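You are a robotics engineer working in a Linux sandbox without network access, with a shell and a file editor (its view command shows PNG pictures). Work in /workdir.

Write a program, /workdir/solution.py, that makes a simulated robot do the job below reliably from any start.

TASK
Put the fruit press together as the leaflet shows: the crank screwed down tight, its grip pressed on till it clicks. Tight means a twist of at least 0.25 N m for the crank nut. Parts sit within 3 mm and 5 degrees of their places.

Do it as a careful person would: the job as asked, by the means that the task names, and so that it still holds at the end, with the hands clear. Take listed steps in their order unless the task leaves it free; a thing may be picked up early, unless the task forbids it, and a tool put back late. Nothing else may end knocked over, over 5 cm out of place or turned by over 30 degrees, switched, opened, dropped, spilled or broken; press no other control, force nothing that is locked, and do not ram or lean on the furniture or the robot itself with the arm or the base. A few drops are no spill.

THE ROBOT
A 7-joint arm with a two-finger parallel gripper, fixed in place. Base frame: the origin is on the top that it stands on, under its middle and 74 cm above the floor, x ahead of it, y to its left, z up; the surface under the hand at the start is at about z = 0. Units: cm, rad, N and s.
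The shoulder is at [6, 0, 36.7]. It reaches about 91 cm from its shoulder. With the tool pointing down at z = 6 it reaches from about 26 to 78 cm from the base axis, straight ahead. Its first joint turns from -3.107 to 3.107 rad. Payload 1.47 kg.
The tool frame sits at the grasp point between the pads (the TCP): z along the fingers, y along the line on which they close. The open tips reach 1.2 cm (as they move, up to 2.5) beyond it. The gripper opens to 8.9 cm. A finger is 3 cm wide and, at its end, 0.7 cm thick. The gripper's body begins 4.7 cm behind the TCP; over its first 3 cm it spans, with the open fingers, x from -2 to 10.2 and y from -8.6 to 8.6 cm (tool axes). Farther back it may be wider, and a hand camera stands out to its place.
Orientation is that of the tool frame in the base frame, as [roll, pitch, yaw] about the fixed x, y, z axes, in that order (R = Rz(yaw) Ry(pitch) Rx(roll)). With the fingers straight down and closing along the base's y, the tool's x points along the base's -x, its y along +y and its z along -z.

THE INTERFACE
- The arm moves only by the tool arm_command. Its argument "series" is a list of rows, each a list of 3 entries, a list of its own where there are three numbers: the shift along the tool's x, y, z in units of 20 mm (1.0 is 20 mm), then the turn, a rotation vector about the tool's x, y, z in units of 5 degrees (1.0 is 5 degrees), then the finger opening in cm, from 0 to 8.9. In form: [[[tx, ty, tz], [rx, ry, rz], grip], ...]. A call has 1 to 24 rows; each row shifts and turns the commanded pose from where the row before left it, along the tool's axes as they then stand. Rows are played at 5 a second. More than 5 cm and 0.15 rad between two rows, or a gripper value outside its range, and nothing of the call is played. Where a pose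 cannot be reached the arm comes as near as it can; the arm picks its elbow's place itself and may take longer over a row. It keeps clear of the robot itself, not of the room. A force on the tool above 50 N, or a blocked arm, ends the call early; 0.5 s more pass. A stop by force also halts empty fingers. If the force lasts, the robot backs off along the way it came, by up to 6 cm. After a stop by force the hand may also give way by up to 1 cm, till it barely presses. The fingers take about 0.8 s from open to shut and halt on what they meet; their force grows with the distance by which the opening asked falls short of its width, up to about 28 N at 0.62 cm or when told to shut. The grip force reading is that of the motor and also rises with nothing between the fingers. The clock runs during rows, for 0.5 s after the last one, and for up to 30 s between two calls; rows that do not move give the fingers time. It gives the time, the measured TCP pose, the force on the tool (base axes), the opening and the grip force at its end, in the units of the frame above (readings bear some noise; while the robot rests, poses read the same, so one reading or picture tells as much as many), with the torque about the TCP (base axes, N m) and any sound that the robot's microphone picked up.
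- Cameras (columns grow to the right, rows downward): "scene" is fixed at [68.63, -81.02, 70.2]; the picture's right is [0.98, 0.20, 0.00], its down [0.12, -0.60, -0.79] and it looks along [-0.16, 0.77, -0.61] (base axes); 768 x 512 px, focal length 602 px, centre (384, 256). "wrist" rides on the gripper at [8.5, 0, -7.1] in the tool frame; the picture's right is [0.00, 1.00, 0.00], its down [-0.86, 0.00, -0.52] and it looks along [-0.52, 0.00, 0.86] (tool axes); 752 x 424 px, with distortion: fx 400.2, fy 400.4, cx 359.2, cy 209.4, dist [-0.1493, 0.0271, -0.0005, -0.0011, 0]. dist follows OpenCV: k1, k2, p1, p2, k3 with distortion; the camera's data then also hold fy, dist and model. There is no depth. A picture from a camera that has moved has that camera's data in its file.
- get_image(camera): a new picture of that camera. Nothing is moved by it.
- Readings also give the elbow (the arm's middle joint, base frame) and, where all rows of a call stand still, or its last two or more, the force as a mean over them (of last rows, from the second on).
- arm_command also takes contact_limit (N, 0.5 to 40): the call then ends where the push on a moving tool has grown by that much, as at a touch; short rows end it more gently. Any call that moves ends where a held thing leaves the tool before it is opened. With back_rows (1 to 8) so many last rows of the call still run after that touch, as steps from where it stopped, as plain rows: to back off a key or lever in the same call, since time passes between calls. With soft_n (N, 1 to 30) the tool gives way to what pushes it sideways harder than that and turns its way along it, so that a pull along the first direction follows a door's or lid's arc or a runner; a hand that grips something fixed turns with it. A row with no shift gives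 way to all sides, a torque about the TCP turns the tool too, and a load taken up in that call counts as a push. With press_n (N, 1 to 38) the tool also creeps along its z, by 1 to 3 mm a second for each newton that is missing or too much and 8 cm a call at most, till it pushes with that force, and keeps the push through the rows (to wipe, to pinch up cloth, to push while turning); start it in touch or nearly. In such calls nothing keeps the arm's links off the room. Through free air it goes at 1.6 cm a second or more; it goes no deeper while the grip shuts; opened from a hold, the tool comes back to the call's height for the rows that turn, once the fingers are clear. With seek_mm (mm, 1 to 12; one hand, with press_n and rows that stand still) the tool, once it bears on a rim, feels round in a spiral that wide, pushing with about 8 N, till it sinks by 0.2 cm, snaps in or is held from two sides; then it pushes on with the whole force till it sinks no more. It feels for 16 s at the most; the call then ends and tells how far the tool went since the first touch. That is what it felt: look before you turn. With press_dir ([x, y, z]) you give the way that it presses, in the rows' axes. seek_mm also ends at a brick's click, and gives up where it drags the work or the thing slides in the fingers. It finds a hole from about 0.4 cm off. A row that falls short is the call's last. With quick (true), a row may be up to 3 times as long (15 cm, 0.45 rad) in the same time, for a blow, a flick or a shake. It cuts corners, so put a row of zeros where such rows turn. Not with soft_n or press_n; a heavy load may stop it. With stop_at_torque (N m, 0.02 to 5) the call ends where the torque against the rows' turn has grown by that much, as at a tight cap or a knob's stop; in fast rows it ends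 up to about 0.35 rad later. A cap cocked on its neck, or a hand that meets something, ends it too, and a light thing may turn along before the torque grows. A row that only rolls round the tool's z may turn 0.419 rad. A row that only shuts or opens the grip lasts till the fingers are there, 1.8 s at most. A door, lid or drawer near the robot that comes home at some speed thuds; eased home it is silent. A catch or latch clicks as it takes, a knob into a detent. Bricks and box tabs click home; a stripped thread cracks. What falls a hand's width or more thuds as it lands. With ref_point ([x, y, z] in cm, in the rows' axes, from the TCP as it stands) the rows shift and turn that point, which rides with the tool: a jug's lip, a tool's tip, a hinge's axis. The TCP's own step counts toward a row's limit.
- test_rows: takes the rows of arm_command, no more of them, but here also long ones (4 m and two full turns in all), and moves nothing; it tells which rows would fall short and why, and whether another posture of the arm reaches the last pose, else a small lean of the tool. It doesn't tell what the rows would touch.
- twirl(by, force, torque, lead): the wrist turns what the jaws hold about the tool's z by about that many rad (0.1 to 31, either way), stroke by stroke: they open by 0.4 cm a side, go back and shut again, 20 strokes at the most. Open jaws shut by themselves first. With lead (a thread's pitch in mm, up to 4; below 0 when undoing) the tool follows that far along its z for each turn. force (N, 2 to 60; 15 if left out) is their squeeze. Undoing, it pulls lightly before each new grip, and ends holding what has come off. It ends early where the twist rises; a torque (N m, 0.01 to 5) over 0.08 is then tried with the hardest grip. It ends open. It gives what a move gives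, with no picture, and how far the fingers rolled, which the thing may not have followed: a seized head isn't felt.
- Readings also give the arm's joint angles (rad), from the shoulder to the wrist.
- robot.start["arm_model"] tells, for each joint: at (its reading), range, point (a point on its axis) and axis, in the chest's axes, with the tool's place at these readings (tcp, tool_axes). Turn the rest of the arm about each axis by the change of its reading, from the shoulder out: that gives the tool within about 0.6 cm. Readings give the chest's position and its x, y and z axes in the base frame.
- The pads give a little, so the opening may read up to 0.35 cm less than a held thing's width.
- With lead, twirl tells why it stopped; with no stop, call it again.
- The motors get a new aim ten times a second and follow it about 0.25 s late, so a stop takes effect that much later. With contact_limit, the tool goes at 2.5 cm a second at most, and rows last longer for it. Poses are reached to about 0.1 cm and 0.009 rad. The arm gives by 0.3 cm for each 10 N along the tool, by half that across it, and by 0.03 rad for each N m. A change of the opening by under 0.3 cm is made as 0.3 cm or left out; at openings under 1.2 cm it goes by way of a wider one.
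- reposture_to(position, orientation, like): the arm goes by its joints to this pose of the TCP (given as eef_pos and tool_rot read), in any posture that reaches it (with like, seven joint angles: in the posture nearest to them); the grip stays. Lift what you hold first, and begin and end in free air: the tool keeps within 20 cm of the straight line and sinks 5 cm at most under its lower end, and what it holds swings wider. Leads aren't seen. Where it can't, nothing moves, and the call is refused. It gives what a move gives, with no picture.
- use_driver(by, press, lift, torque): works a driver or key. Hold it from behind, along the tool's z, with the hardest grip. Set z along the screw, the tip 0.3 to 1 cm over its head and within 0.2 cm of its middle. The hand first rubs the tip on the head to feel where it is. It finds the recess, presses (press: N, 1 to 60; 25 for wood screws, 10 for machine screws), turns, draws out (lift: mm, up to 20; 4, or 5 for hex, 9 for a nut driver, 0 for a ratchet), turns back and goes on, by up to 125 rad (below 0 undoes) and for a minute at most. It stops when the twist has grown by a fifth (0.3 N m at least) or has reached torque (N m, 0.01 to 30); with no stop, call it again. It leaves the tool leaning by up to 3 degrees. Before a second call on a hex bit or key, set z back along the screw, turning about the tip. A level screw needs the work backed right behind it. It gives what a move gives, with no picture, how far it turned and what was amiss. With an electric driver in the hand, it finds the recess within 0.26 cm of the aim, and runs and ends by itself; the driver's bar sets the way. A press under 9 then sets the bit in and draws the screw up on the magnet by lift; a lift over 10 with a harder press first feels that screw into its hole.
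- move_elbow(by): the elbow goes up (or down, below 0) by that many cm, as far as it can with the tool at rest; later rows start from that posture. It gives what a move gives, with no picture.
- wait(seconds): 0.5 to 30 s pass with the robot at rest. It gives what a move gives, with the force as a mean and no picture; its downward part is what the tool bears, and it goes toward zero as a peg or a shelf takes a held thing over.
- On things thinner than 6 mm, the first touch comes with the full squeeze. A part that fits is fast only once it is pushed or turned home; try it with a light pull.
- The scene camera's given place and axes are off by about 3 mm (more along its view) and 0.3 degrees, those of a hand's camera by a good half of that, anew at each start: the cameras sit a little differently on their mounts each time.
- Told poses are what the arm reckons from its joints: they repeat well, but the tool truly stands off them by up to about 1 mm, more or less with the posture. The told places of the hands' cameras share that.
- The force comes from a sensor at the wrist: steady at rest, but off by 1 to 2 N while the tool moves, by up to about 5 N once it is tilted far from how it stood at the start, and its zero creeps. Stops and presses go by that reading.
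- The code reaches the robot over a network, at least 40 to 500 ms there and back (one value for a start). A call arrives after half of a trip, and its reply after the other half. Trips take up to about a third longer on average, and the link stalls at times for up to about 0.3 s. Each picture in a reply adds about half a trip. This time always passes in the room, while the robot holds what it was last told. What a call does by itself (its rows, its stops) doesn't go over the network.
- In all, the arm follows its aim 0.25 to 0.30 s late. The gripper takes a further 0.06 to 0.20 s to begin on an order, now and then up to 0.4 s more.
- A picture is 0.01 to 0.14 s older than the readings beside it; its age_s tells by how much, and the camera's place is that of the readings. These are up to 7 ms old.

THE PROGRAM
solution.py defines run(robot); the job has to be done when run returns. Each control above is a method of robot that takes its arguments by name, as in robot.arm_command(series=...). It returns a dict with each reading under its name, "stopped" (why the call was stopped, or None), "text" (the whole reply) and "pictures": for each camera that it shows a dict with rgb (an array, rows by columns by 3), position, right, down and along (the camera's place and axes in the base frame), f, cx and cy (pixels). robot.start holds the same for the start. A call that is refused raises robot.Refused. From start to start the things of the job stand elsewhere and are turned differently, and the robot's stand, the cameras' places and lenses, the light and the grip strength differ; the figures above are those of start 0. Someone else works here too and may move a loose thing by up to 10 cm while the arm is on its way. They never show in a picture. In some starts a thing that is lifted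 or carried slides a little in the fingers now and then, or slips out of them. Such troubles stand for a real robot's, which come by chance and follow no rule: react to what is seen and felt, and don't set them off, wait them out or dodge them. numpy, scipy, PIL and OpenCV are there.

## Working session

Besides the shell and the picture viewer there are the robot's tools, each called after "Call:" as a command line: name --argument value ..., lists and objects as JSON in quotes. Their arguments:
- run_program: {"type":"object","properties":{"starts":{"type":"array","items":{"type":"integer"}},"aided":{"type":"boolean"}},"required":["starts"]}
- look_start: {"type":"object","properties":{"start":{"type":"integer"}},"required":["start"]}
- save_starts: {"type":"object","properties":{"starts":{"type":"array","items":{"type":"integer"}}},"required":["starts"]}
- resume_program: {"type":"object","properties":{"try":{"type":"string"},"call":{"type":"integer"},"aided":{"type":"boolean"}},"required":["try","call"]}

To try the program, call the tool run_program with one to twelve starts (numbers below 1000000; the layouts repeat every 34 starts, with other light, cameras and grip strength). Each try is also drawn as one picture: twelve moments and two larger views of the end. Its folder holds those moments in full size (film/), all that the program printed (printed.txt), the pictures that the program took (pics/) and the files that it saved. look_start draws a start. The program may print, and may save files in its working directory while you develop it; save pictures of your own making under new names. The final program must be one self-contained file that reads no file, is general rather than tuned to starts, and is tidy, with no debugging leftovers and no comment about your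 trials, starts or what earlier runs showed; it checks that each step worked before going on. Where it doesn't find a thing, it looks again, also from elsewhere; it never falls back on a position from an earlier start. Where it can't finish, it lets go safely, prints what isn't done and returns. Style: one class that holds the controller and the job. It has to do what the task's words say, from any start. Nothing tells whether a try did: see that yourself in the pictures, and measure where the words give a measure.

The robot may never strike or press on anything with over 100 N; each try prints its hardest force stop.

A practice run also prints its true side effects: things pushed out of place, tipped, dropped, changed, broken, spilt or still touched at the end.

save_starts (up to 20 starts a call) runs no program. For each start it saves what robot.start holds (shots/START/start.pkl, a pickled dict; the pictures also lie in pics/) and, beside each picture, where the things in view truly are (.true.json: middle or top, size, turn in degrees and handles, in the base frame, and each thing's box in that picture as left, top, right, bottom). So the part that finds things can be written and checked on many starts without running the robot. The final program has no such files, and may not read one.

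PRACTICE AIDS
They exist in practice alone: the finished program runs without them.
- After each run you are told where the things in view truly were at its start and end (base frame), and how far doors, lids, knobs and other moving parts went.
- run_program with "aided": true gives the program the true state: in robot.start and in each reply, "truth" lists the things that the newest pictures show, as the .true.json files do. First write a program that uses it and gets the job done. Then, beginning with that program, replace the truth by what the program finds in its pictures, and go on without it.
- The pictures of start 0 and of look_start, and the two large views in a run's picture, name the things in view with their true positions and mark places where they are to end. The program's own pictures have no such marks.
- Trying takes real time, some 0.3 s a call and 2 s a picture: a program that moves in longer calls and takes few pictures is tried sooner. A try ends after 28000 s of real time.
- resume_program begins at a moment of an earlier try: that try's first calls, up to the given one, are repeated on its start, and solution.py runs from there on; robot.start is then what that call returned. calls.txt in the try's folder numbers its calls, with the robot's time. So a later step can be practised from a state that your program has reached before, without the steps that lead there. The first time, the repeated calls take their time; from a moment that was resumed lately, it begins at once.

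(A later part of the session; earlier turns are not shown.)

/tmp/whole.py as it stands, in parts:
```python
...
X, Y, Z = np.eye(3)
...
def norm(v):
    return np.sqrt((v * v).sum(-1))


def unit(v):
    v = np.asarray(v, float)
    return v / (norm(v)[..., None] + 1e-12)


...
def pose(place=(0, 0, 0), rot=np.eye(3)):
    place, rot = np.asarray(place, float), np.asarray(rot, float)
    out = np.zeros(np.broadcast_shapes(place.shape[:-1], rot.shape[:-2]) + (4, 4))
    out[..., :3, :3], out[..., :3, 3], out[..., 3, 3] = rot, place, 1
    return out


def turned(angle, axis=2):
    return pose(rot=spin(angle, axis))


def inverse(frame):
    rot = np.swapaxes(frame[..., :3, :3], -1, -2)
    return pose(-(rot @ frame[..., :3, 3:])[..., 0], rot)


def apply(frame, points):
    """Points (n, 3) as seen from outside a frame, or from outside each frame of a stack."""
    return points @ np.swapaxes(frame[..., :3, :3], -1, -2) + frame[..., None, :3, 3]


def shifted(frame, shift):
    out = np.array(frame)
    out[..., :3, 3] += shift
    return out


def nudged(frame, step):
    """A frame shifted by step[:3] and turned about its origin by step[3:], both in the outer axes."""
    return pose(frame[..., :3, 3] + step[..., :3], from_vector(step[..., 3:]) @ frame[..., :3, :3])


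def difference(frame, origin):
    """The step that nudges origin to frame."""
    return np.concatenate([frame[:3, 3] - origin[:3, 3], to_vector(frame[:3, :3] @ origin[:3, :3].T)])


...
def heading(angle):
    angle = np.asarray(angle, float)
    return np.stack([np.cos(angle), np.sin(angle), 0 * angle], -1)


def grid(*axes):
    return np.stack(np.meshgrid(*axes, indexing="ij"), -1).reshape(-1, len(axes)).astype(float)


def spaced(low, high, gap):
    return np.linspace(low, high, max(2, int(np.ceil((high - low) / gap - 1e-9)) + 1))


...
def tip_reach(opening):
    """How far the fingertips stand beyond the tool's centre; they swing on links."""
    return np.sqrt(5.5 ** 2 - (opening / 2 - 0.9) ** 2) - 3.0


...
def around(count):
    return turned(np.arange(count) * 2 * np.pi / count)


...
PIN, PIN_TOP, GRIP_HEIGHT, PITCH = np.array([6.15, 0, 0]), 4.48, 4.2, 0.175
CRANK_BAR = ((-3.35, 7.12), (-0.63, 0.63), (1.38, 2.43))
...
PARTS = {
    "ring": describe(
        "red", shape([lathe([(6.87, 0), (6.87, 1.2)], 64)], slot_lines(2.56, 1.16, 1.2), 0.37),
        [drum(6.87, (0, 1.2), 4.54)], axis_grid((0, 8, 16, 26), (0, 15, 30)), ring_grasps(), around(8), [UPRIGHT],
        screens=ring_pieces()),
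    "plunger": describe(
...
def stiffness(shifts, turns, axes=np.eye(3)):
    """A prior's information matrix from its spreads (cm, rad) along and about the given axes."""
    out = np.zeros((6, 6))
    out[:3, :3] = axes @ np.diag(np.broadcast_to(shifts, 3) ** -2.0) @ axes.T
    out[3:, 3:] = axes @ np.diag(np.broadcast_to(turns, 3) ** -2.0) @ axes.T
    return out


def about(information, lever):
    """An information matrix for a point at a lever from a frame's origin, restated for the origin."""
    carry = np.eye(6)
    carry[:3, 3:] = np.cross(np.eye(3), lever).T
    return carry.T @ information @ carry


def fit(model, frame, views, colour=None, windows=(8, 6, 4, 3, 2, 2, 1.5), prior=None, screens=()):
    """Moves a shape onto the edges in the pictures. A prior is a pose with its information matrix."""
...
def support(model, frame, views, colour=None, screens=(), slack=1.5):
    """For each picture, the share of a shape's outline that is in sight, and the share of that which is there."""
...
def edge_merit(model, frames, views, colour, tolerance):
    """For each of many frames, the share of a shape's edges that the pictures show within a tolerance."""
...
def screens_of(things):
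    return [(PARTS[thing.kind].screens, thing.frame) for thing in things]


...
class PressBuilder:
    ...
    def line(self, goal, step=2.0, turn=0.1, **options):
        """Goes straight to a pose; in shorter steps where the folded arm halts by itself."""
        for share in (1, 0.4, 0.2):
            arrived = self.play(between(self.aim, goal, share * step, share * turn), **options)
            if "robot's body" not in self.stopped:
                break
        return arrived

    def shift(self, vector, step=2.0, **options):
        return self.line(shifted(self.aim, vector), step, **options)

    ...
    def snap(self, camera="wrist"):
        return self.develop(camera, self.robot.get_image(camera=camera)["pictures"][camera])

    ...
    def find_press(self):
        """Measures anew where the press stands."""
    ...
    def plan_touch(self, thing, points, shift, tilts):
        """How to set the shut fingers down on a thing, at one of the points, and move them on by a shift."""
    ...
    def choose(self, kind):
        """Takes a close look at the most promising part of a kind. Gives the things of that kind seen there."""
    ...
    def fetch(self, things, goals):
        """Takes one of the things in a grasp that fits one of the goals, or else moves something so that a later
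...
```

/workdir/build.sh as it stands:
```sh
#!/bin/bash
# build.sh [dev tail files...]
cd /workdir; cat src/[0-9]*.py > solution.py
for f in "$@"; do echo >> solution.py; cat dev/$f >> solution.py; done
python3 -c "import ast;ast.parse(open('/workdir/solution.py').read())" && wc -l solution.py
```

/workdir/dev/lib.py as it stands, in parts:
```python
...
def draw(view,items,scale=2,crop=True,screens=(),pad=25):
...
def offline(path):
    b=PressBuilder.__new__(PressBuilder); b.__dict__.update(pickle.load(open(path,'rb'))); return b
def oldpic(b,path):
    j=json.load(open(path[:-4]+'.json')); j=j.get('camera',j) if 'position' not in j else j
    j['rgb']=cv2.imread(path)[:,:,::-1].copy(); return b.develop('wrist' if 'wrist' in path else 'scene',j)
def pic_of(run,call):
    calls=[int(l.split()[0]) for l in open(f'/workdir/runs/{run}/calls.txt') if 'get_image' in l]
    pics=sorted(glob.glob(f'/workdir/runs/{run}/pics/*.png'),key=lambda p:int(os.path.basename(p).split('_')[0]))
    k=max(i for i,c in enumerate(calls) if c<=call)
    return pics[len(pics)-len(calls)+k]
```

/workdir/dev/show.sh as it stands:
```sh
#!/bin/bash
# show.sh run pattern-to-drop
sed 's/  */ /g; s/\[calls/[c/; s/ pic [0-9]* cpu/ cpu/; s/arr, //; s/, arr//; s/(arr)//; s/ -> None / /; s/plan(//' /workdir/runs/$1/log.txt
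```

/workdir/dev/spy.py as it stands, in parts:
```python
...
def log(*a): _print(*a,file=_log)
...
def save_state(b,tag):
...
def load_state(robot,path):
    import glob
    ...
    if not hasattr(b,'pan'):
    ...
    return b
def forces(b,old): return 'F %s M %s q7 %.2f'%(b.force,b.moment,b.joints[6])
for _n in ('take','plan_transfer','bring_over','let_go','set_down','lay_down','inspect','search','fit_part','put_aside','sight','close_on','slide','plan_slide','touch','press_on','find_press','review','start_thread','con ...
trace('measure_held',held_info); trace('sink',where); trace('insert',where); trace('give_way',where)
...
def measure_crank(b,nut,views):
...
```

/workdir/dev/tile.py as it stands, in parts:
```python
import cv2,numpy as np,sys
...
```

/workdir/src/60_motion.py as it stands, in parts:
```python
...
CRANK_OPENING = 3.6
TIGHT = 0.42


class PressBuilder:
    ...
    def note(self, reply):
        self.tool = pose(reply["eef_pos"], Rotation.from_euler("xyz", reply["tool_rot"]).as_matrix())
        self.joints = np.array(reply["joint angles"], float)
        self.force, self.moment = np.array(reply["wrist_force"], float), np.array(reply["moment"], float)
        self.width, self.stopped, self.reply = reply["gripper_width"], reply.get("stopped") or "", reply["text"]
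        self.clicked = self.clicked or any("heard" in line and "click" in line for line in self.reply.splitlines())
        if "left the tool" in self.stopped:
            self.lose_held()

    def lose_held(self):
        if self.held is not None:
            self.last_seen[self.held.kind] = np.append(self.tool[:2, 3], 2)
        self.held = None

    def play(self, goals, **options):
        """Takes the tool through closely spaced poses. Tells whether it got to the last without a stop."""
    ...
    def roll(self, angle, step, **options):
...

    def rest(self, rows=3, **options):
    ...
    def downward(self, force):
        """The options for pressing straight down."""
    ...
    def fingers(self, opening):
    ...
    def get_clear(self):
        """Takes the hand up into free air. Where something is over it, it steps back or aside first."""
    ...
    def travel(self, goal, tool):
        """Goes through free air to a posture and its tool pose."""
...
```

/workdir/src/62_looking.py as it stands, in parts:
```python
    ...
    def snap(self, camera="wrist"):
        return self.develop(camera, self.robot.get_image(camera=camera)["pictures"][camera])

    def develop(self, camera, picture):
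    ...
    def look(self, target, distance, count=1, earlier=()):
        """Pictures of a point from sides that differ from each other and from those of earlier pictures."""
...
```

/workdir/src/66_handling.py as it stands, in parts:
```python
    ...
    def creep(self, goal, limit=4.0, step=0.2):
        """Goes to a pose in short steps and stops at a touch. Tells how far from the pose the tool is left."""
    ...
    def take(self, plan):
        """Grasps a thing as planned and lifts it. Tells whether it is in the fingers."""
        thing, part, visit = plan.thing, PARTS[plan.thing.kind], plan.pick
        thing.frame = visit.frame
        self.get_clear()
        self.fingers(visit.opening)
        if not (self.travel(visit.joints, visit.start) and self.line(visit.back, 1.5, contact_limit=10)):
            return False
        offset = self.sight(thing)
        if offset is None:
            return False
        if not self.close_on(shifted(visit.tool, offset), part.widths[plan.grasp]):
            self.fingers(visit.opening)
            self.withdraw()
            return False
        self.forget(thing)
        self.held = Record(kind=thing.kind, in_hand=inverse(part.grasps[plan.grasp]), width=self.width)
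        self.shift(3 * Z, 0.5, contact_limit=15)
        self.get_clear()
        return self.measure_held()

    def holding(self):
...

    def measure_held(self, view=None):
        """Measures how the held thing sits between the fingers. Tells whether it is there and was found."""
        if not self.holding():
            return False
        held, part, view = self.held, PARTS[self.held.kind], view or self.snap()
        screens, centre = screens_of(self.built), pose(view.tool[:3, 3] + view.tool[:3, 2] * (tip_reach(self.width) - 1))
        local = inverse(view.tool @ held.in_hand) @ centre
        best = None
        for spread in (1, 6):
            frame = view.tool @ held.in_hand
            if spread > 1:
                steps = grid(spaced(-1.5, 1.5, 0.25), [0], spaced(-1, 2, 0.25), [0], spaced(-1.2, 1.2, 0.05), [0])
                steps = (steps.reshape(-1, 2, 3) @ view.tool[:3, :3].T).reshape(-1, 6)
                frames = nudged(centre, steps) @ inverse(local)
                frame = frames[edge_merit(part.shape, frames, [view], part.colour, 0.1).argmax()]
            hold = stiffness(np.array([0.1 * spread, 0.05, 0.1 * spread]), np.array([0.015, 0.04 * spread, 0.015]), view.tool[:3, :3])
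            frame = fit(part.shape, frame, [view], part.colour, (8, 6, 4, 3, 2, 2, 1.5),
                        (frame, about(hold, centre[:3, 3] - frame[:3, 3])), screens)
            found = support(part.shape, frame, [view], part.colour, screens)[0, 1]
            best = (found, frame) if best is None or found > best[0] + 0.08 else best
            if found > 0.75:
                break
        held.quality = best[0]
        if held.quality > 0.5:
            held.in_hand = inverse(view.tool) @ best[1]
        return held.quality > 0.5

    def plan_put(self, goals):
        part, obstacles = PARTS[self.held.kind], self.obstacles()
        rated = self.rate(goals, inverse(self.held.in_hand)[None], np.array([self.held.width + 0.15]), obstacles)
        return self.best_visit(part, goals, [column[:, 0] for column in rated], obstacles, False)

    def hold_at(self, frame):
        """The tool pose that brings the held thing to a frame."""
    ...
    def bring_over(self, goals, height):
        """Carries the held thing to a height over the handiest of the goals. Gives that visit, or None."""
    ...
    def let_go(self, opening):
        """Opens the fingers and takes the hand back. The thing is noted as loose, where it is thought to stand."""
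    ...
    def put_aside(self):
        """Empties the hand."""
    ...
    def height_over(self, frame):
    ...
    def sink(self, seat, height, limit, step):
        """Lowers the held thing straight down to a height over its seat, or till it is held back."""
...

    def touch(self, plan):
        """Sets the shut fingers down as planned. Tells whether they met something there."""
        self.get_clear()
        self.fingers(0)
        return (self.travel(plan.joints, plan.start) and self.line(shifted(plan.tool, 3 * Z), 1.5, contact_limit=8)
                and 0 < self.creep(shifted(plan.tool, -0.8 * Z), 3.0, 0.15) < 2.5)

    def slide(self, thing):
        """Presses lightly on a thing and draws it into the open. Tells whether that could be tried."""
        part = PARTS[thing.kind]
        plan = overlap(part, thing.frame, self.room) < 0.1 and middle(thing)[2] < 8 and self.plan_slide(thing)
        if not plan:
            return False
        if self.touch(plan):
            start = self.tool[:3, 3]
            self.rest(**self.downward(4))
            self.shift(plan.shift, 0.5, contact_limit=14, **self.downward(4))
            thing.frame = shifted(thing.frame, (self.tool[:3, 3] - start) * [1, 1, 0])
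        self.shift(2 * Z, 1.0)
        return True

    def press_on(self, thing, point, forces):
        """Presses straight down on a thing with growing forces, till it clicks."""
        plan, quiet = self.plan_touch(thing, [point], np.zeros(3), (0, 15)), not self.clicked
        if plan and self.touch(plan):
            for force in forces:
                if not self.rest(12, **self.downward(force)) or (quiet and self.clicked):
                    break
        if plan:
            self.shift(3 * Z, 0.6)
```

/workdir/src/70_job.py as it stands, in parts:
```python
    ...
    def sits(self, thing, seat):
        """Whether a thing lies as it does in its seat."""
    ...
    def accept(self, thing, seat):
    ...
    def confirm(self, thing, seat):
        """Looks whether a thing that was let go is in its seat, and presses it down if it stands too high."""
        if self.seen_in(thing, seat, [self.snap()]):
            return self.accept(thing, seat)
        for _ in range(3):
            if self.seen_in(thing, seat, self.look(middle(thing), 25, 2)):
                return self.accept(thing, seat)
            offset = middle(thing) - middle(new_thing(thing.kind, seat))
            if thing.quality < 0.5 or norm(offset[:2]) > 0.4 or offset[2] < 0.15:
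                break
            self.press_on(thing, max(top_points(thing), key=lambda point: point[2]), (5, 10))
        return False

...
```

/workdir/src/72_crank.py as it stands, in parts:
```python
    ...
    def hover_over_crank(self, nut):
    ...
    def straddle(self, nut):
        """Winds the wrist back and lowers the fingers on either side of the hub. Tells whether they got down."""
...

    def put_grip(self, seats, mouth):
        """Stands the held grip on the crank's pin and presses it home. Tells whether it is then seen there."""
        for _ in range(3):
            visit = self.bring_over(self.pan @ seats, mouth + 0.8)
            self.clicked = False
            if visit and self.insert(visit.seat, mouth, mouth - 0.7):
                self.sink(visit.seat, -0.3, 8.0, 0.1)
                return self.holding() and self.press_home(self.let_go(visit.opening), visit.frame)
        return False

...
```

View /workdir/dev/a.png

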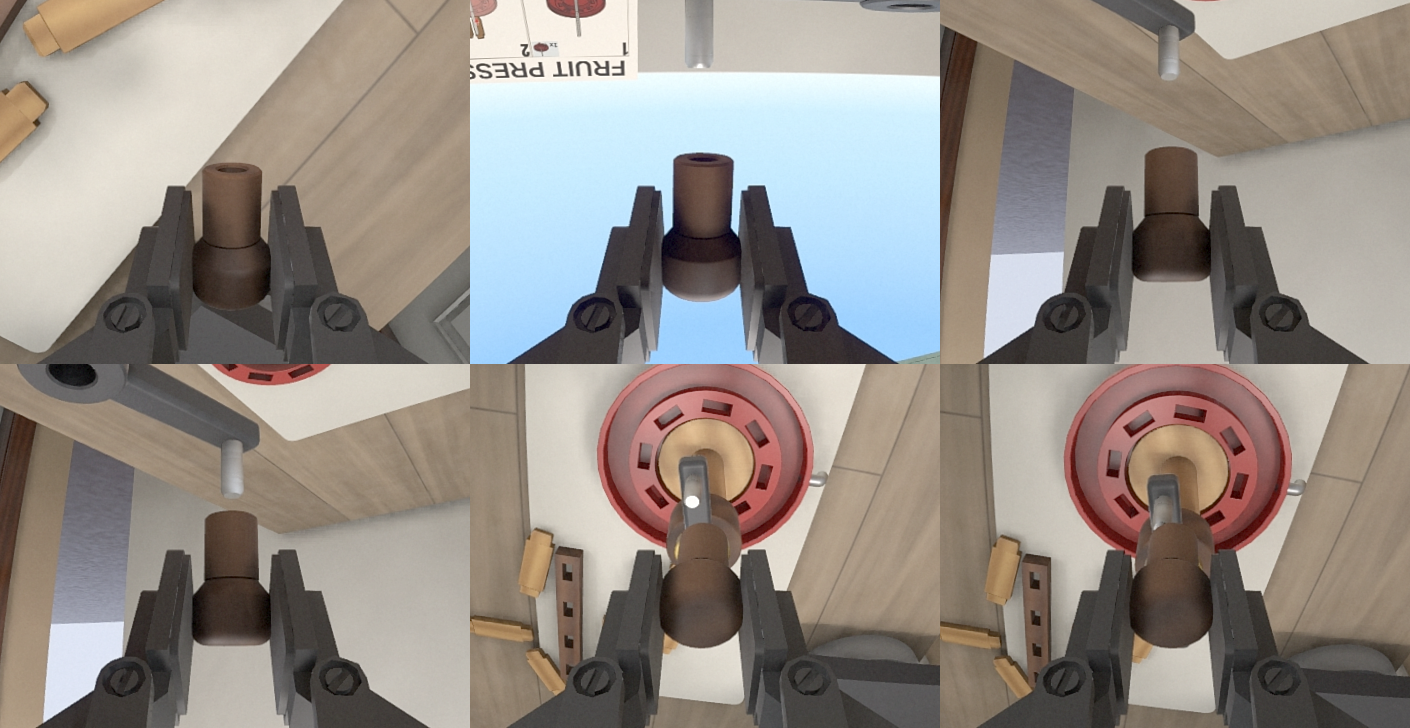

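```bash
cd /workdir && cat src/42*.py
```

```text
# ------------------------------------------------------------------------------------------------ searching

CELL = 0.4


def edge_map(view, colour):
    """For each of eight directions, how many quarter pixels it is to an edge of that direction next to the colour."""
    key = ("edges", colour)
    if key not in view.maps:
        light = cv2.GaussianBlur(view.light, (0, 0), 0.8)
        tones = (light @ TONES) / (light.mean(2, keepdims=True) + np.float32(0.15))
        tones[..., 0] = np.log(light.mean(2) + 0.15)
        slopes = np.stack([cv2.Sobel(tones, cv2.CV_32F, *order) / 8 for order in ((1, 0), (0, 1))])
        slopes = np.take_along_axis(slopes, (slopes ** 2).sum(0).argmax(2)[None, ..., None], 3)[..., 0]
        edges = cv2.Canny(*(slopes * 5000).astype(np.int16), 40, 80, L2gradient=True) > 0
        if colour:
            edges &= cv2.dilate(colour_mask(view, colour), np.ones((7, 7))) > 0.5
        sector = np.arctan2(slopes[0], -slopes[1]) * 8 / np.pi
        gaps = (cv2.distanceTransform(np.uint8(~edges | (np.abs((sector - k + 4) % 8 - 4) > 0.9)), cv2.DIST_L2, 3)
                for k in range(8))
        view.maps[key] = np.stack([np.uint8(np.minimum(4 * gap, 255)) for gap in gaps])
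    return view.maps[key]


def edge_merit(model, frames, views, colour, tolerance):
    """For each of many frames, the share of a shape's edges that the pictures show within a tolerance."""
    if len(frames) > 2000:
        return np.concatenate([edge_merit(model, half, views, colour, tolerance) for half in np.array_split(frames, 2)])
    index = spread_out(model.points, 72)
    frames, local = frames.astype(np.float32), model.points[index].astype(np.float32)
    ends = apply(frames, np.vstack([local, local + 0.1 * model.tangents[index]]).astype(np.float32))
    total, whole = 0, 0.3 * len(index) / 4
    for view in views:
        sight = unit(apply(inverse(frames), view.frame[None, :3, 3]) - local)
        f1, f2 = np.einsum("npk,pk->np", sight, model.n1[index]), np.einsum("npk,pk->np", sight, model.n2[index])
        weight = np.where((f1 * f2 < 0) | (~model.crease[index] & (np.abs(f1 + f2) < 0.4)), 1,
                          0.4 * (model.crease[index] & (np.minimum(f1, f2) > 0.2)))
        pixels, depth = project(view, ends)
        pixels, along, depth = pixels[:, :len(index)], pixels[:, len(index):] - pixels[:, :len(index)], depth[:, :len(index)]
        weight = weight * in_picture(view, pixels, depth)
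        u, v = (np.clip(np.rint(pixels[..., k]), 0, view.rgb.shape[1 - k] - 1).astype(int) for k in (0, 1))
        sector = np.rint(np.arctan2(along[..., 1], along[..., 0]) * 8 / np.pi).astype(int) % 8
        gaps = edge_map(view, colour)[sector, v, u] / 4 / (1 + tolerance * view.focal[0] / np.maximum(depth, 1))
        total, whole = total + (weight * np.exp(-gaps ** 2)).sum(1), whole + weight.sum(1)
    return total / whole


def occupancy(views, colour, low, counts, solid_things):
    """For each cell of a box, how surely the pictures agree that something of the colour is in it."""
    points = (low + CELL * grid(*map(np.arange, counts))).astype(np.float32)
    masks = [cv2.dilate(colour_mask(view, colour), np.ones((3, 3))) for view in views]
    members = np.array([np.concatenate([look_up(view, mask, chunk) for chunk in np.array_split(points, 16)])
                        for view, mask in zip(views, masks)])
    some = np.flatnonzero(np.nansum(members, 0) > 1.2)
    members, cells = members[:, some], np.zeros(len(points), np.float32)
    for row, view in zip(members, views):
        for solids, frame in view.screens:
            row[hidden(points[some], view.frame[:3, 3], solids, frame)] = np.nan
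    if len(some):
        cells[some] = (np.nansum(members, 0) / (np.isfinite(members).sum(0) + 0.25)) ** 3
        cells[some] *= distances(points[some], solid_things) > -0.1
    return cells.reshape(counts)


def distinct(part, frames, merit, size, count):
    """The best frames, but only one of those that lie within about size of each other."""
    axes = frames[:, :3, 0 if part is PARTS["nut"] else 2]
    middles = apply(frames, np.array([part.middle, part.core.mean(0)]))
    keys = np.rint(np.hstack([middles.reshape(-1, 6), axes * np.roll(axes, 1, 1) * part.reach, axes ** 2 * part.reach / 2]) / size)
    order = np.argsort(-merit)
    _, first = np.unique(keys[order] @ 97.0 ** np.arange(12) % 1e15 + keys[order] @ np.sqrt(np.arange(2, 14)), return_index=True)
    return frames[order[np.sort(first)][:count]]


def propose(part, views, low, high, solid_things, count, random):
    """Rough frames at which a part may lie within a box: those that fill the colour's space and match its edges."""
    counts = np.ceil((high - low) / CELL).astype(int)
    border = int(2 * part.reach / CELL) + 3
    cells = np.pad(occupancy(views, part.colour, low, counts, solid_things), border)
    origin, strides = low - border * CELL, np.array(cells.strides) // cells.itemsize
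    anchors = np.argwhere(cells > 0.3)
    anchors = anchors[random.permutation(len(anchors))[:8000]]
    frames, fills, cells, starts = [], [], cells.ravel(), anchors @ strides
    for rot in part.rests:
        offsets = np.rint((part.core - part.core[0]) @ rot.T / CELL).astype(int) @ strides
        fill = cells[starts[:, None] + offsets].mean(1)
        good = np.flatnonzero(fill > 0.3)
        frames.append(pose(origin + CELL * anchors[good] - rot @ part.core[0], rot))
        fills.append(fill[good] + random.uniform(0, 0.05, len(good)))
    frames = np.concatenate(frames)
    if not len(frames):
        return frames
    frames = distinct(part, frames, np.concatenate(fills), 1.0, 150 * count)
    for tolerance, size, keep, copies in ((0.4, 1.5, 20, 5), (0.28, 1.5, 8, 8), (0.18, 2.0, 4, 12), (0.12, 2.0, 2, 0)):
        fill = cells[np.clip(np.rint((apply(frames, part.core) - origin) / CELL).astype(int) @ strides, 0, len(cells) - 1)]
        merit = np.sqrt(fill.mean(1)) * edge_merit(part.shape, frames, views, part.colour, tolerance)
        frames = distinct(part, frames, merit, size, keep * count)
        steps = random.normal(0, 0.6 * tolerance, (copies * len(frames), 6)) * ([1] * 3 + [1.5 / part.reach] * 3)
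        if copies:
            middles = np.repeat(frames, copies, 0) @ pose(part.middle)
            frames = np.concatenate([frames, nudged(middles, steps) @ pose(-part.middle)])
    return frames


def screens_of(things):
    return [(PARTS[thing.kind].screens, thing.frame) for thing in things]


def new_thing(kind, frame, quality=1.0):
    return Record(kind=kind, frame=frame, quality=quality, tries=0)


def middle(thing):
    return apply(thing.frame, PARTS[thing.kind].middle[None])[0]


def bulk_of(things):
    return sum((placed(PARTS[thing.kind].bulk, thing.frame) for thing in things), [])


def top_points(thing):
    """Points on top of a thing, first those by which it can best be slid along: low and near its middle."""
    part = PARTS[thing.kind]
    core = apply(thing.frame, part.core)
    columns = np.vstack([core, (core + core[0]) / 2])[:, None] + np.arange(12, -0.1, -0.05)[:, None] * Z
    inside = distances(columns, bulk_of([thing])) < 0
    tops = columns[np.arange(len(columns)), inside.argmax(1)][inside.any(1)]
    return tops[np.argsort(norm((tops - middle(thing))[:, :2]) + 0.5 * tops[:, 2])]


def quality(part, frame, views, screens=()):
    """From 0 to 1, how well the pictures bear out a part at a frame; less if little of it is in sight."""
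    share, found = support(part.shape, frame, views, part.colour, screens).T
    return (share * found).sum() / (share.sum() + 0.1)


def overlap(part, frame, obstacles):
    return (distances(apply(frame, part.core), obstacles) < 0).mean()


def detect(kind, views, low, high, solid_things, others, count, random):
    """Up to count parts of a kind within a box, the surest first. Others are parts that are known to be there."""
    part, found = PARTS[kind], []
    taken = solid_things + bulk_of(others)
    for _ in range(3):
        screens, before = screens_of(others + found), len(found)
        frames = propose(part, views, low, high, taken, 3 + 2 * (count - before), random)
        frames = [fit(part.shape, frame, views, part.colour, (5, 4, 3, 2, 2, 1.5), screens=screens) for frame in frames]
        scored = [(quality(part, frame, views, screens), frame) for frame in frames]
        scored.sort(key=lambda pair: -pair[0])
        for score, frame in scored:
            if score > max(0.5, scored[0][0] - 0.2) and len(found) < count and overlap(part, frame, taken) < 0.12:
                found.append(new_thing(kind, frame, score))
                taken = taken + placed(part.bulk, frame)
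        if len(found) in (before, count):
            break
    return found
```

```bash
cd /workdir && python3 - <<'E'
p='/workdir/src/66_handling.py'; s=open(p).read()
a=s.index("    def measure_held"); b=s.index("    def plan_put")
s=s[:a]+'''    def measure_held(self, view=None):
        """Measures how the held thing sits between the fingers; a later picture counts only if it shows a change.
        The colour counts little, as it changes with the background. Tells whether the thing is there and was found."""
        if not self.holding():
            return False
        held, part, view = self.held, PARTS[self.held.kind], view or self.snap()
        screens, centre = screens_of(self.built), pose(view.tool[:3, 3] + view.tool[:3, 2] * (tip_reach(self.width) - 1))
        frame = known = view.tool @ held.in_hand

        def score(frame):
            return np.mean([support(part.shape, frame, [view], colour, screens)[0, 1] for colour in (None, None, part.colour)])

        best, margin = (score(known), known), 0.05 if held.quality else -0.05
        for spread in (1, 6):
            if spread > 1:
                steps = grid(spaced(-1.5, 1.5, 0.25), [0], spaced(-1, 2, 0.25), [0], spaced(-1.2, 1.2, 0.05), [0])
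                frames = nudged(centre, (steps.reshape(-1, 2, 3) @ view.tool[:3, :3].T).reshape(-1, 6)) @ inverse(centre) @ known
                frame = frames[sum(edge_merit(part.shape, frames, [view], colour, 0.1) for colour in (None, part.colour)).argmax()]
            hold = stiffness(np.array([0.1 * spread, 0.05, 0.1 * spread]), np.array([0.015, 0.04 * spread, 0.015]), view.tool[:3, :3])
            frame = fit(part.shape, frame, [view], part.colour, (8, 6, 4, 3, 2, 2, 1.5),
                        (frame, about(hold, centre[:3, 3] - frame[:3, 3])), screens)
            if score(frame) > best[0] + margin:
                best = (score(frame), frame)
            if best[0] > 0.78:
                break
            margin = 0.08
        if best[0] > 0.5:
            held.quality, held.in_hand = best[0], inverse(view.tool) @ best[1]
        return best[0] > 0.5

'''+s[b:]
s=s.replace("in_hand=inverse(part.grasps[plan.grasp]), width=self.width)","in_hand=inverse(part.grasps[plan.grasp]), width=self.width, quality=0.0)")
open(p,'w').write(s)
E
cat > dev/e2.py <<'E'
def run(robot):
    b=load_state(robot,'/workdir/runs/022_start5/state_end_*.pkl')
    nut=b.built[-1]
    seats=nut.frame @ pose(PIN + CRANK_BAR[2][1] * Z) @ around(24)
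    b.fetch(b.choose('grip'),seats)
    v=b.bring_over(seats,2.85); save_state(b,'hover')
    if not v: return
    log(b.tool[:3,:3])
    ax=[unit(np.cross(b.tool[:3,1],Z)),unit(b.tool[:3,1]*[1,1,0])]
    for i in np.arange(-4,4.1)*.07:
        row=[]
        for j in np.arange(-3,3.1)*.07:
            s=shifted(v.seat,i*ax[0]+j*ax[1])
            b.line(b.hold_at(shifted(s,2.3*Z)),.5)
            b.creep(b.hold_at(shifted(s,1.4*Z)),3,.1)
            row.append(b.height_over(s))
            b.shift((2.3-row[-1])*Z,.5)
        log('%.2f'%i,np.array(row))
E
sed -i "s/for _n in ('take'/for _n in ('take'/" dev/spy.py; ./build.sh spy.py e2.py
```

```text
2271 solution.py
```

Call:
resume_program --try "022_start5" --call 481

```text
start 5: the program ran to its end; ended at 969 s after 24 calls; force stops 0; side effects: fp grip is still touched; picture: runs/024_start5/film.png
truly, at the start (base frame, cm): oak stave middle [40.2, 0.2, 6.7], turned 25.0 degrees; oak stave middle [29.8, -9.7, 1.9], turned 168.0 degrees; oak stave middle [37.6, -5.9, 1.9], turned 178.0 degrees; oak stave middle [28.5, -22.3, 1.9], turned 155.0 degrees; oak stave middle [54.9, -2.2, 0.5], turned 93.0 degrees; oak stave middle [38.3, 6.3, 1.9], turned -89.0 degrees; oak stave middle [47.2, 4.4, 1.9], turned -156.0 degrees; oak stave middle [47.8, -16.8, 1.9], turned 167.0 degrees; slotted ring middle [25.5, -56.5, 2.0], turned -90.0 degrees; pressing plunger middle [44.1, -72.0, 7.0], turned -90.0 degrees; spacer block middle [20.1, -68.0, 2.9], turned 17.0 degrees; thrust washer middle [19.9, -11.2, 1.8], turned 1.0 degrees; crank nut middle [37.5, -58.6, 2.7], turned 97.0 degrees; crank grip middle [19.2, -21.0, 2.6], turned -124.0 degrees; press pan middle [28.7, -35.0, 11.1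], turned -90.0 degrees; fruit press board middle [32.5, -35.0, 1.6], turned -90.0 degrees
truly, at the end (base frame, cm): oak stave middle [40.2, 0.2, 6.7], turned 25.0 degrees; oak stave middle [29.8, -9.7, 1.9], turned 168.0 degrees; oak stave middle [37.6, -5.9, 1.9], turned 178.0 degrees; oak stave middle [54.9, -2.2, 0.5], turned 93.0 degrees; oak stave middle [38.3, 6.3, 1.9], turned -89.0 degrees; oak stave middle [47.2, 4.4, 1.9], turned -156.0 degrees; oak stave middle [47.8, -16.8, 1.9], turned 167.0 degrees; slotted ring middle [25.5, -56.5, 2.0], turned -90.0 degrees; pressing plunger middle [29.9, -35.1, 10.4], turned -58.0 degrees; spacer block middle [30.0, -35.0, 17.5], turned 29.0 degrees; thrust washer middle [30.1, -35.0, 19.4], turned 74.0 degrees; crank nut middle [30.3, -36.9, 22.0], turned -80.0 degrees; crank grip middle [30.8, -41.2, 29.2], turned 162.0 degrees; press pan middle [28.7, -35.0, 11.1], turned -90.0 degrees; fruit press board middle [32.5, -35.0, 1.6], turned -90.0 degrees; fruit press leaflet middle [59.5, -63.0, 13.3], turned -90.0 degrees
```

```bash
cd /workdir && dev/show.sh 024_start5 | cut -c1-230; tail -5 runs/024_start5/printed.txt
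```

```text
inspect([ 19.12 -21.01 2.64], 12, 25, 2) [c 1-7 cpu 0] 
plan_transfer(grip[-13.98 -10.85 2.62] t81 q0.94) -> grip g15 w2.6 c4.3 tilt 12/70 open 4.8/4.8) [c 8-7 cpu 0] 
 sight(grip[-13.98 -10.85 2.62] t81 q0.94) -> [ 0.05 0.06 -0.07] [c 12-12 cpu 0] 
 close_on(2.60) -> True [c 13-15 cpu 0] 
 measure_held() -> True [c 18-18 cpu 0] q0.98 w2.56 moved [ 0.01 -0.02 -0.08] [ 0.22 1.95 -0.19]
take(grip g15 w2.6 c4.3 tilt 12/70 open 4.8/4.8)) -> True [c 8-18 cpu 0] 
 measure_held(rec) -> False [c 24-23 cpu 0] q0.98 w2.56 moved [0. 0. 0.] [0. 0. 0.]
bring_over(2.85) [c 19-23 cpu 1] 
```

```bash
cd /workdir && cat > /tmp/a.py <<'E'
exec(open('/workdir/dev/lib.py').read())
b=offline(glob.glob('/workdir/runs/024_start5/state_hover*')[0])
v=oldpic(b,pic_of('024_start5',481+24))
part=PARTS['grip']; f=v.tool@b.held.in_hand
print(b.width,[support(part.shape,f,[v],c) for c in (None,'brown')], [support(part.shape,f,[v],c,screens_of(b.built)) for c in (None,'brown')])
hold=stiffness(.3,.1)
g=fit(part.shape,f,[v],None,(14,10,8,6,4,3,2,2),(f,hold))
print(difference(inverse(v.tool)@g,b.held.in_hand),[support(part.shape,g,[v],c) for c in (None,'brown')])
cv2.imwrite('/workdir/dev/a.png',np.hstack([draw(v,[(part.shape,x)],3,False)[450:1200,800:1400] for x in (f,g)]))
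print(b.measure_held(v))
E
python3 /tmp/a.py
```

```text
2.56 [array([[0.764, 0.504]]), array([[0.764, 0.072]])] [array([[0.764, 0.504]]), array([[0.764, 0.072]])]
[ 0.195 -0.05  -0.002  0.043 -0.015 -0.002] [array([[0.757, 0.981]]), array([[0.757, 0.101]])]
False
```

View /workdir/dev/a.png

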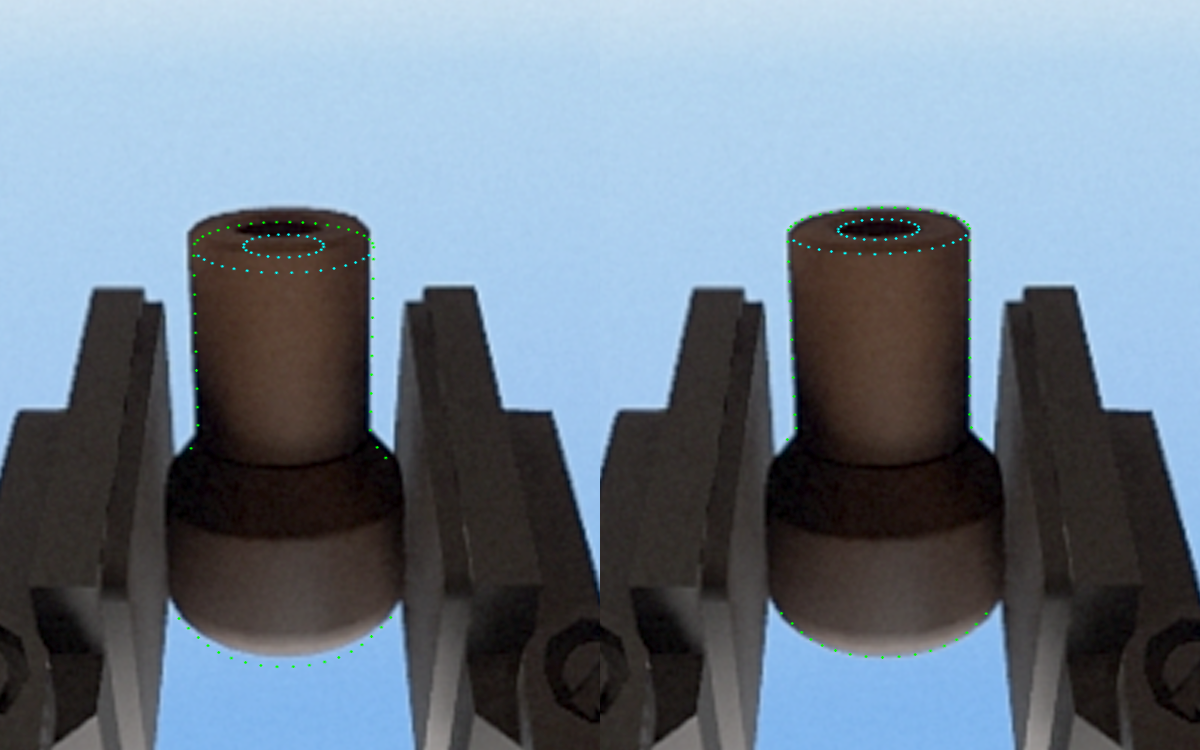

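```bash
cd /workdir && python3 - <<'E'
p='/workdir/src/66_handling.py'; s=open(p).read()
old=s[s.index("            frame = fit(part.shape, frame, [view], part.colour, (8, 6, 4, 3, 2, 2, 1.5),\n"):s.index("            if best[0] > 0.78:")]
s=s.replace(old,'''            prior = (frame, about(hold, centre[:3, 3] - frame[:3, 3]))
            for colour in (part.colour, None):
                fitted = fit(part.shape, frame, [view], colour, (10, 8, 6, 4, 3, 2, 2, 1.5), prior, screens)
                if score(fitted) > best[0] + margin:
                    best, margin = (score(fitted), fitted), 0.03
''')
open(p,'w').write(s)
E
python3 /tmp/a.py; ./build.sh spy.py e2.py
```

```text
2.56 [array([[0.764, 0.504]]), array([[0.764, 0.072]])] [array([[0.764, 0.504]]), array([[0.764, 0.072]])]
[ 0.195 -0.05  -0.002  0.043 -0.015 -0.002] [array([[0.757, 0.981]]), array([[0.757, 0.101]])]
True
2272 solution.py
```

Call:
resume_program --try "022_start5" --call 481

```text
start 5: the program ran to its end; ended at 1257 s after 216 calls; force stops 0; side effects: fp grip is still touched; picture: runs/025_start5/film.png
truly, at the start (base frame, cm): oak stave middle [40.2, 0.2, 6.7], turned 25.0 degrees; oak stave middle [29.8, -9.7, 1.9], turned 168.0 degrees; oak stave middle [37.6, -5.9, 1.9], turned 178.0 degrees; oak stave middle [28.5, -22.3, 1.9], turned 155.0 degrees; oak stave middle [54.9, -2.2, 0.5], turned 93.0 degrees; oak stave middle [38.3, 6.3, 1.9], turned -89.0 degrees; oak stave middle [47.2, 4.4, 1.9], turned -156.0 degrees; oak stave middle [47.8, -16.8, 1.9], turned 167.0 degrees; slotted ring middle [25.5, -56.5, 2.0], turned -90.0 degrees; pressing plunger middle [44.1, -72.0, 7.0], turned -90.0 degrees; spacer block middle [20.1, -68.0, 2.9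], turned 17.0 degrees; thrust washer middle [19.9, -11.2, 1.8], turned 1.0 degrees; crank nut middle [37.5, -58.6, 2.7], turned 97.0 degrees; crank grip middle [19.2, -21.0, 2.6], turned -124.0 degrees; press pan middle [28.7, -35.0, 11.1], turned -90.0 degrees; fruit press board middle [32.5, -35.0, 1.6], turned -90.0 degrees
truly, at the end (base frame, cm): oak stave middle [40.2, 0.2, 6.7], turned 25.0 degrees; oak stave middle [29.8, -9.7, 1.9], turned 168.0 degrees; oak stave middle [37.6, -5.9, 1.9], turned 178.0 degrees; oak stave middle [54.9, -2.2, 0.5], turned 93.0 degrees; oak stave middle [38.3, 6.3, 1.9], turned -89.0 degrees; oak stave middle [47.2, 4.4, 1.9], turned -156.0 degrees; oak stave middle [47.8, -16.8, 1.9], turned 167.0 degrees; slotted ring middle [25.5, -56.5, 2.0], turned -90.0 degrees; pressing plunger middle [29.9, -35.1, 10.4], turned -58.0 degrees; spacer block middle [30.0, -35.0, 17.5], turned 29.0 degrees; thrust washer middle [30.1, -35.0, 19.4], turned 74.0 degrees; crank nut middle [30.3, -36.9, 22.0], turned -80.0 degrees; crank grip middle [31.1, -40.8, 26.4], turned 163.0 degrees; press pan middle [28.7, -35.0, 11.1], turned -90.0 degrees; fruit press board middle [32.5, -35.0, 1.6], turned -90.0 degrees; fruit press leaflet middle [59.5, -63.0, 13.3], turned -90.0 degrees
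```

```bash
cd /workdir && dev/show.sh 025_start5 | cut -c1-230; tail -5 runs/025_start5/printed.txt
```

```text
inspect([ 19.12 -21.01 2.64], 12, 25, 2) [c 1-7 cpu 0] 
plan_transfer(grip[-13.98 -10.85 2.61] t81 q0.94) -> grip g15 w2.6 c4.3 tilt 12/70 open 4.8/4.8) [c 8-7 cpu 0] 
 sight(grip[-13.98 -10.85 2.61] t81 q0.94) -> [ 0.05 0.06 -0.06] [c 12-12 cpu 0] 
 close_on(2.60) -> True [c 13-15 cpu 0] 
 measure_held() -> True [c 18-18 cpu 0] q0.95 w2.56 moved [ 0.05 -0.02 0.01] [ 0.11 2.24 -0.08]
take(grip g15 w2.6 c4.3 tilt 12/70 open 4.8/4.8)) -> True [c 8-18 cpu 0] 
 measure_held(rec) -> True [c 24-23 cpu 0] q0.65 w2.56 moved [0. 0. 0.] [-0. 0. -0.]
 press [ 0.07 0.11 -0.02] share 0.12 found 0.96
 measure_held(rec) -> True [c 27-26 cpu 0] q0.66 w2.56 moved [ 0. -0. 0.] [-0. -0. -0.]
 press [-0.04 0.12 -0.04] share 0.21 found 0.88
bring_over(2.85) -> visit(tilt 72 open 4.9) [c 19-26 cpu 1] 
[[-0.3 -0.18 0.94]
 [-0.05 0.98 0.17]
 [-0.95 0. -0.31]]
-0.28 [2.05 2.02 2.04 2.05 2.04 2.06 2.05]
-0.21 [2.03 2.04 2.03 1.94 2.04 2.05 2.04]
-0.14 [1.31 1.31 1.23 1.99 2.06 2.09 2.06]
-0.07 [1.93 1.94 1.42 1.28 1.81 2.29 2.29]
0.00 [2.21 2.28 1.33 1.57 2.3 2.3 2.3 ]
0.07 [2.21 1.59 1.42 1.33 1.29 2.17 2.31]
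0.14 [2.31 1.34 1.29 1.23 2.09 2.3 2.31]
0.21 [2.22 2.31 1.32 1.31 2.12 2.31 2.31]
0.28 [2.32 2.15 2.12 1.48 1.41 1.86 2.33]
```

```bash
cd /workdir && python3 - <<'E'
p='/workdir/src/66_handling.py'; s=open(p).read()
a=s.index("    def press_on")
s=s[:a]+'''    def press_on(self, thing, point, most):
        """Presses straight down on a thing, harder and harder till it clicks, and gives way to the sides."""
        plan, quiet = self.plan_touch(thing, [point], np.zeros(3), (0, 15)), not self.clicked
        free = self.touch(plan) if plan else None
        if free is not None:
            for force in [*spaced(5, most, 3.5), most, most]:
                aside = np.clip(0.013 * (self.force - free), -0.08, 0.08) * [1, 1, 0]
                if not self.play([shifted(self.aim, aside)] * 7, **self.downward(force)) or (quiet and self.clicked):
                    break
            self.line(shifted(self.aim, 3 * Z), 0.6)

'''
a=s.index("    def touch"); b=s.index("    def slide")
s=s[:a]+'''    def touch(self, plan):
        """Sets the shut fingers down as planned. Gives the force read just before, or None if they met nothing there."""
        self.get_clear()
        self.fingers(0)
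        if self.travel(plan.joints, plan.start) and self.line(shifted(plan.tool, 2 * Z), 1.5, contact_limit=8):
            self.rest()
            free = self.force
            if 0 < self.creep(shifted(plan.tool, -0.8 * Z), 3.0, 0.12) < 2.0:
                return free
        return None

'''+s[b:]
s=s.replace("        if self.touch(plan):\n            start","        if self.touch(plan) is not None:\n            start")
open(p,'w').write(s)
p='/workdir/src/70_job.py'; s=open(p).read()
s=s.replace("key=lambda point: point[2]), (5, 10))","key=lambda point: point[2]), 10)")
open(p,'w').write(s)
p='/workdir/src/72_crank.py'; s=open(p).read()
a=s.index("    def put_grip")
s=s[:a]+'''    def put_grip(self, seats):
        """Stands the held grip on the crank's pin. It dabs about for the pin, since rubbing would turn the crank."""
        mouth = PIN_TOP - CRANK_BAR[2][1]
        visit = self.bring_over(seats, mouth + 0.8)
        for offset in DABS if visit else []:
            seat = shifted(visit.seat, offset)
            self.line(self.hold_at(shifted(seat, (mouth + 0.3) * Z)), 0.5)
            if not self.sink(seat, mouth - 0.8, 3.5, 0.08):
                break
            if self.height_over(seat) < mouth - 0.4:
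                if self.sink(seat, 0.1, 4.0, 0.12):
                    self.let_go(visit.opening)
                break
            self.shift(0.35 * Z)

    def fit_grip(self, nut):
        """Puts the grip on the crank's pin and presses it home. Tells whether it clicked and is seen in its seat."""
        self.clicked = False
        for _ in range(16):
            self.measure_crank(nut, self.look(apply(nut.frame, (PIN + 3 * Z)[None])[0], 21, 2))
            seats, grips = nut.frame @ pose(PIN + CRANK_BAR[2][1] * Z) @ around(24), self.choose("grip")
            offset = grips[0].frame[:3, 3] - seats[0, :3, 3] if grips else None
            if grips and norm(offset[:2]) < 0.45 and abs(offset[2]) < 1.9:
                if self.clicked and self.sits(grips[0], seats[0]):
                    return self.accept(grips[0], seats[0])
                self.press_on(grips[0], apply(grips[0].frame, GRIP_HEIGHT * Z[None])[0], 38)
            elif self.fetch(grips, seats):
                self.put_grip(seats)
            self.put_aside()
        return False

'''
open(p,'w').write(s)
p='/workdir/src/60_motion.py'; s=open(p).read()
s=s.replace("TIGHT = 0.42\n","TIGHT = 0.42\nDABS = np.vstack([0 * Z, 0.14 * heading(np.arange(6) * np.pi / 3), 0.27 * heading(np.arange(12) * np.pi / 6)])\n")
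s=s.replace('''        self.width, self.stopped, self.reply = reply["gripper_width"], reply.get("stopped") or "", reply["text"]
        self.clicked = self.clicked or any("heard" in line and "click" in line for line in self.reply.splitlines())
        if "left the tool" in self.stopped:
            self.lose_held()
''','''        self.width, self.stopped, self.reply = reply["gripper_width"], reply.get("stopped") or "", reply["text"]
        self.listen(reply)
        if "left the tool" in self.stopped:
            self.lose_held()

    def listen(self, reply):
        """Keeps track of whether a push fit has clicked home and not popped off again."""
        heard = " ".join(line for line in reply["text"].splitlines() if line.startswith("heard"))
        self.clicked = (self.clicked or "click" in heard or "snap" in heard) and "pop" not in heard
''')
open(p,'w').write(s)
p='/workdir/src/62_looking.py'; s=open(p).read()
s=s.replace('''        return self.develop(camera, self.robot.get_image(camera=camera)["pictures"][camera])
''','''        reply = self.robot.get_image(camera=camera)
        self.listen(reply)
        return self.develop(camera, reply["pictures"][camera])
''')
open(p,'w').write(s)
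p='/workdir/dev/spy.py'; s=open(p).read()
s=s.replace(",'press_home')",",'put_grip')")
open(p,'w').write(s)
E
cat > dev/e2.py <<'E'
def run(robot):
    b=load_state(robot,'/workdir/runs/022_start5/state_end_*.pkl')
    nut=b.built[-1]
    log('grip',b.fit_grip(nut),b.clicked)
    save_state(b,'grip')
    global TIGHT
    b.hover_over_crank(nut)
    for TIGHT in (.42,.42,.7,1.0,1.4):
        b.measure_crank(nut,[b.snap()]); b.straddle(nut)
        b.rest(); free=b.moment[2]; b.roll(.45,.05); out=[]
        for k in range(50):
            b.play([b.aim@turned(.025)]*4); out.append(b.moment[2]-free)
            if out[-1]>TIGHT or 'heard' in b.reply: break
        log(TIGHT,np.array(out))
        b.roll(-.25,.1); b.shift(2.8*Z,1)
    b.find_press(); log(inverse(b.board)@b.pan)
E
./build.sh spy.py e2.py
```

```text
2290 solution.py
```

Call:
resume_program --try "022_start5" --call 481

```text
start 5: the program ran to its end; ended at 1272 s after 193 calls; force stops 0; side effects: none; picture: runs/026_start5/film.png
truly, at the start (base frame, cm): oak stave middle [40.2, 0.2, 6.7], turned 25.0 degrees; oak stave middle [29.8, -9.7, 1.9], turned 168.0 degrees; oak stave middle [37.6, -5.9, 1.9], turned 178.0 degrees; oak stave middle [28.5, -22.3, 1.9], turned 155.0 degrees; oak stave middle [54.9, -2.2, 0.5], turned 93.0 degrees; oak stave middle [38.3, 6.3, 1.9], turned -89.0 degrees; oak stave middle [47.2, 4.4, 1.9], turned -156.0 degrees; oak stave middle [47.8, -16.8, 1.9], turned 167.0 degrees; slotted ring middle [25.5, -56.5, 2.0], turned -90.0 degrees; pressing plunger middle [44.1, -72.0, 7.0], turned -90.0 degrees; spacer block middle [20.1, -68.0, 2.9], turned 17.0 degrees; thrust washer middle [19.9, -11.2, 1.8], turned 1.0 degrees; crank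 nut middle [37.5, -58.6, 2.7], turned 97.0 degrees; crank grip middle [19.2, -21.0, 2.6], turned -124.0 degrees; press pan middle [28.7, -35.0, 11.1], turned -90.0 degrees; fruit press board middle [32.5, -35.0, 1.6], turned -90.0 degrees
truly, at the end (base frame, cm): oak stave middle [40.2, 0.2, 6.7], turned 25.0 degrees; oak stave middle [29.8, -9.7, 1.9], turned 168.0 degrees; oak stave middle [37.6, -5.9, 1.9], turned 178.0 degrees; oak stave middle [28.5, -22.3, 1.9], turned 155.0 degrees; oak stave middle [54.9, -2.2, 0.5], turned 93.0 degrees; oak stave middle [38.3, 6.3, 1.9], turned -89.0 degrees; oak stave middle [47.2, 4.4, 1.9], turned -156.0 degrees; oak stave middle [47.8, -16.8, 1.9], turned 167.0 degrees; slotted ring middle [25.5, -56.5, 2.0], turned -90.0 degrees; pressing plunger middle [29.9, -35.1, 10.4], turned -58.0 degrees; spacer block middle [30.0, -35.0, 17.5], turned 28.0 degrees; thrust washer middle [30.1, -35.0, 19.4], turned 74.0 degrees; crank nut middle [29.6, -36.9, 22.0], turned -103.0 degrees; crank grip middle [28.6, -41.0, 24.4], turned 137.0 degrees; press pan middle [28.7, -35.0, 11.1], turned -90.0 degrees; fruit press board middle [32.5, -35.0, 1.6], turned -90.0 degrees
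```

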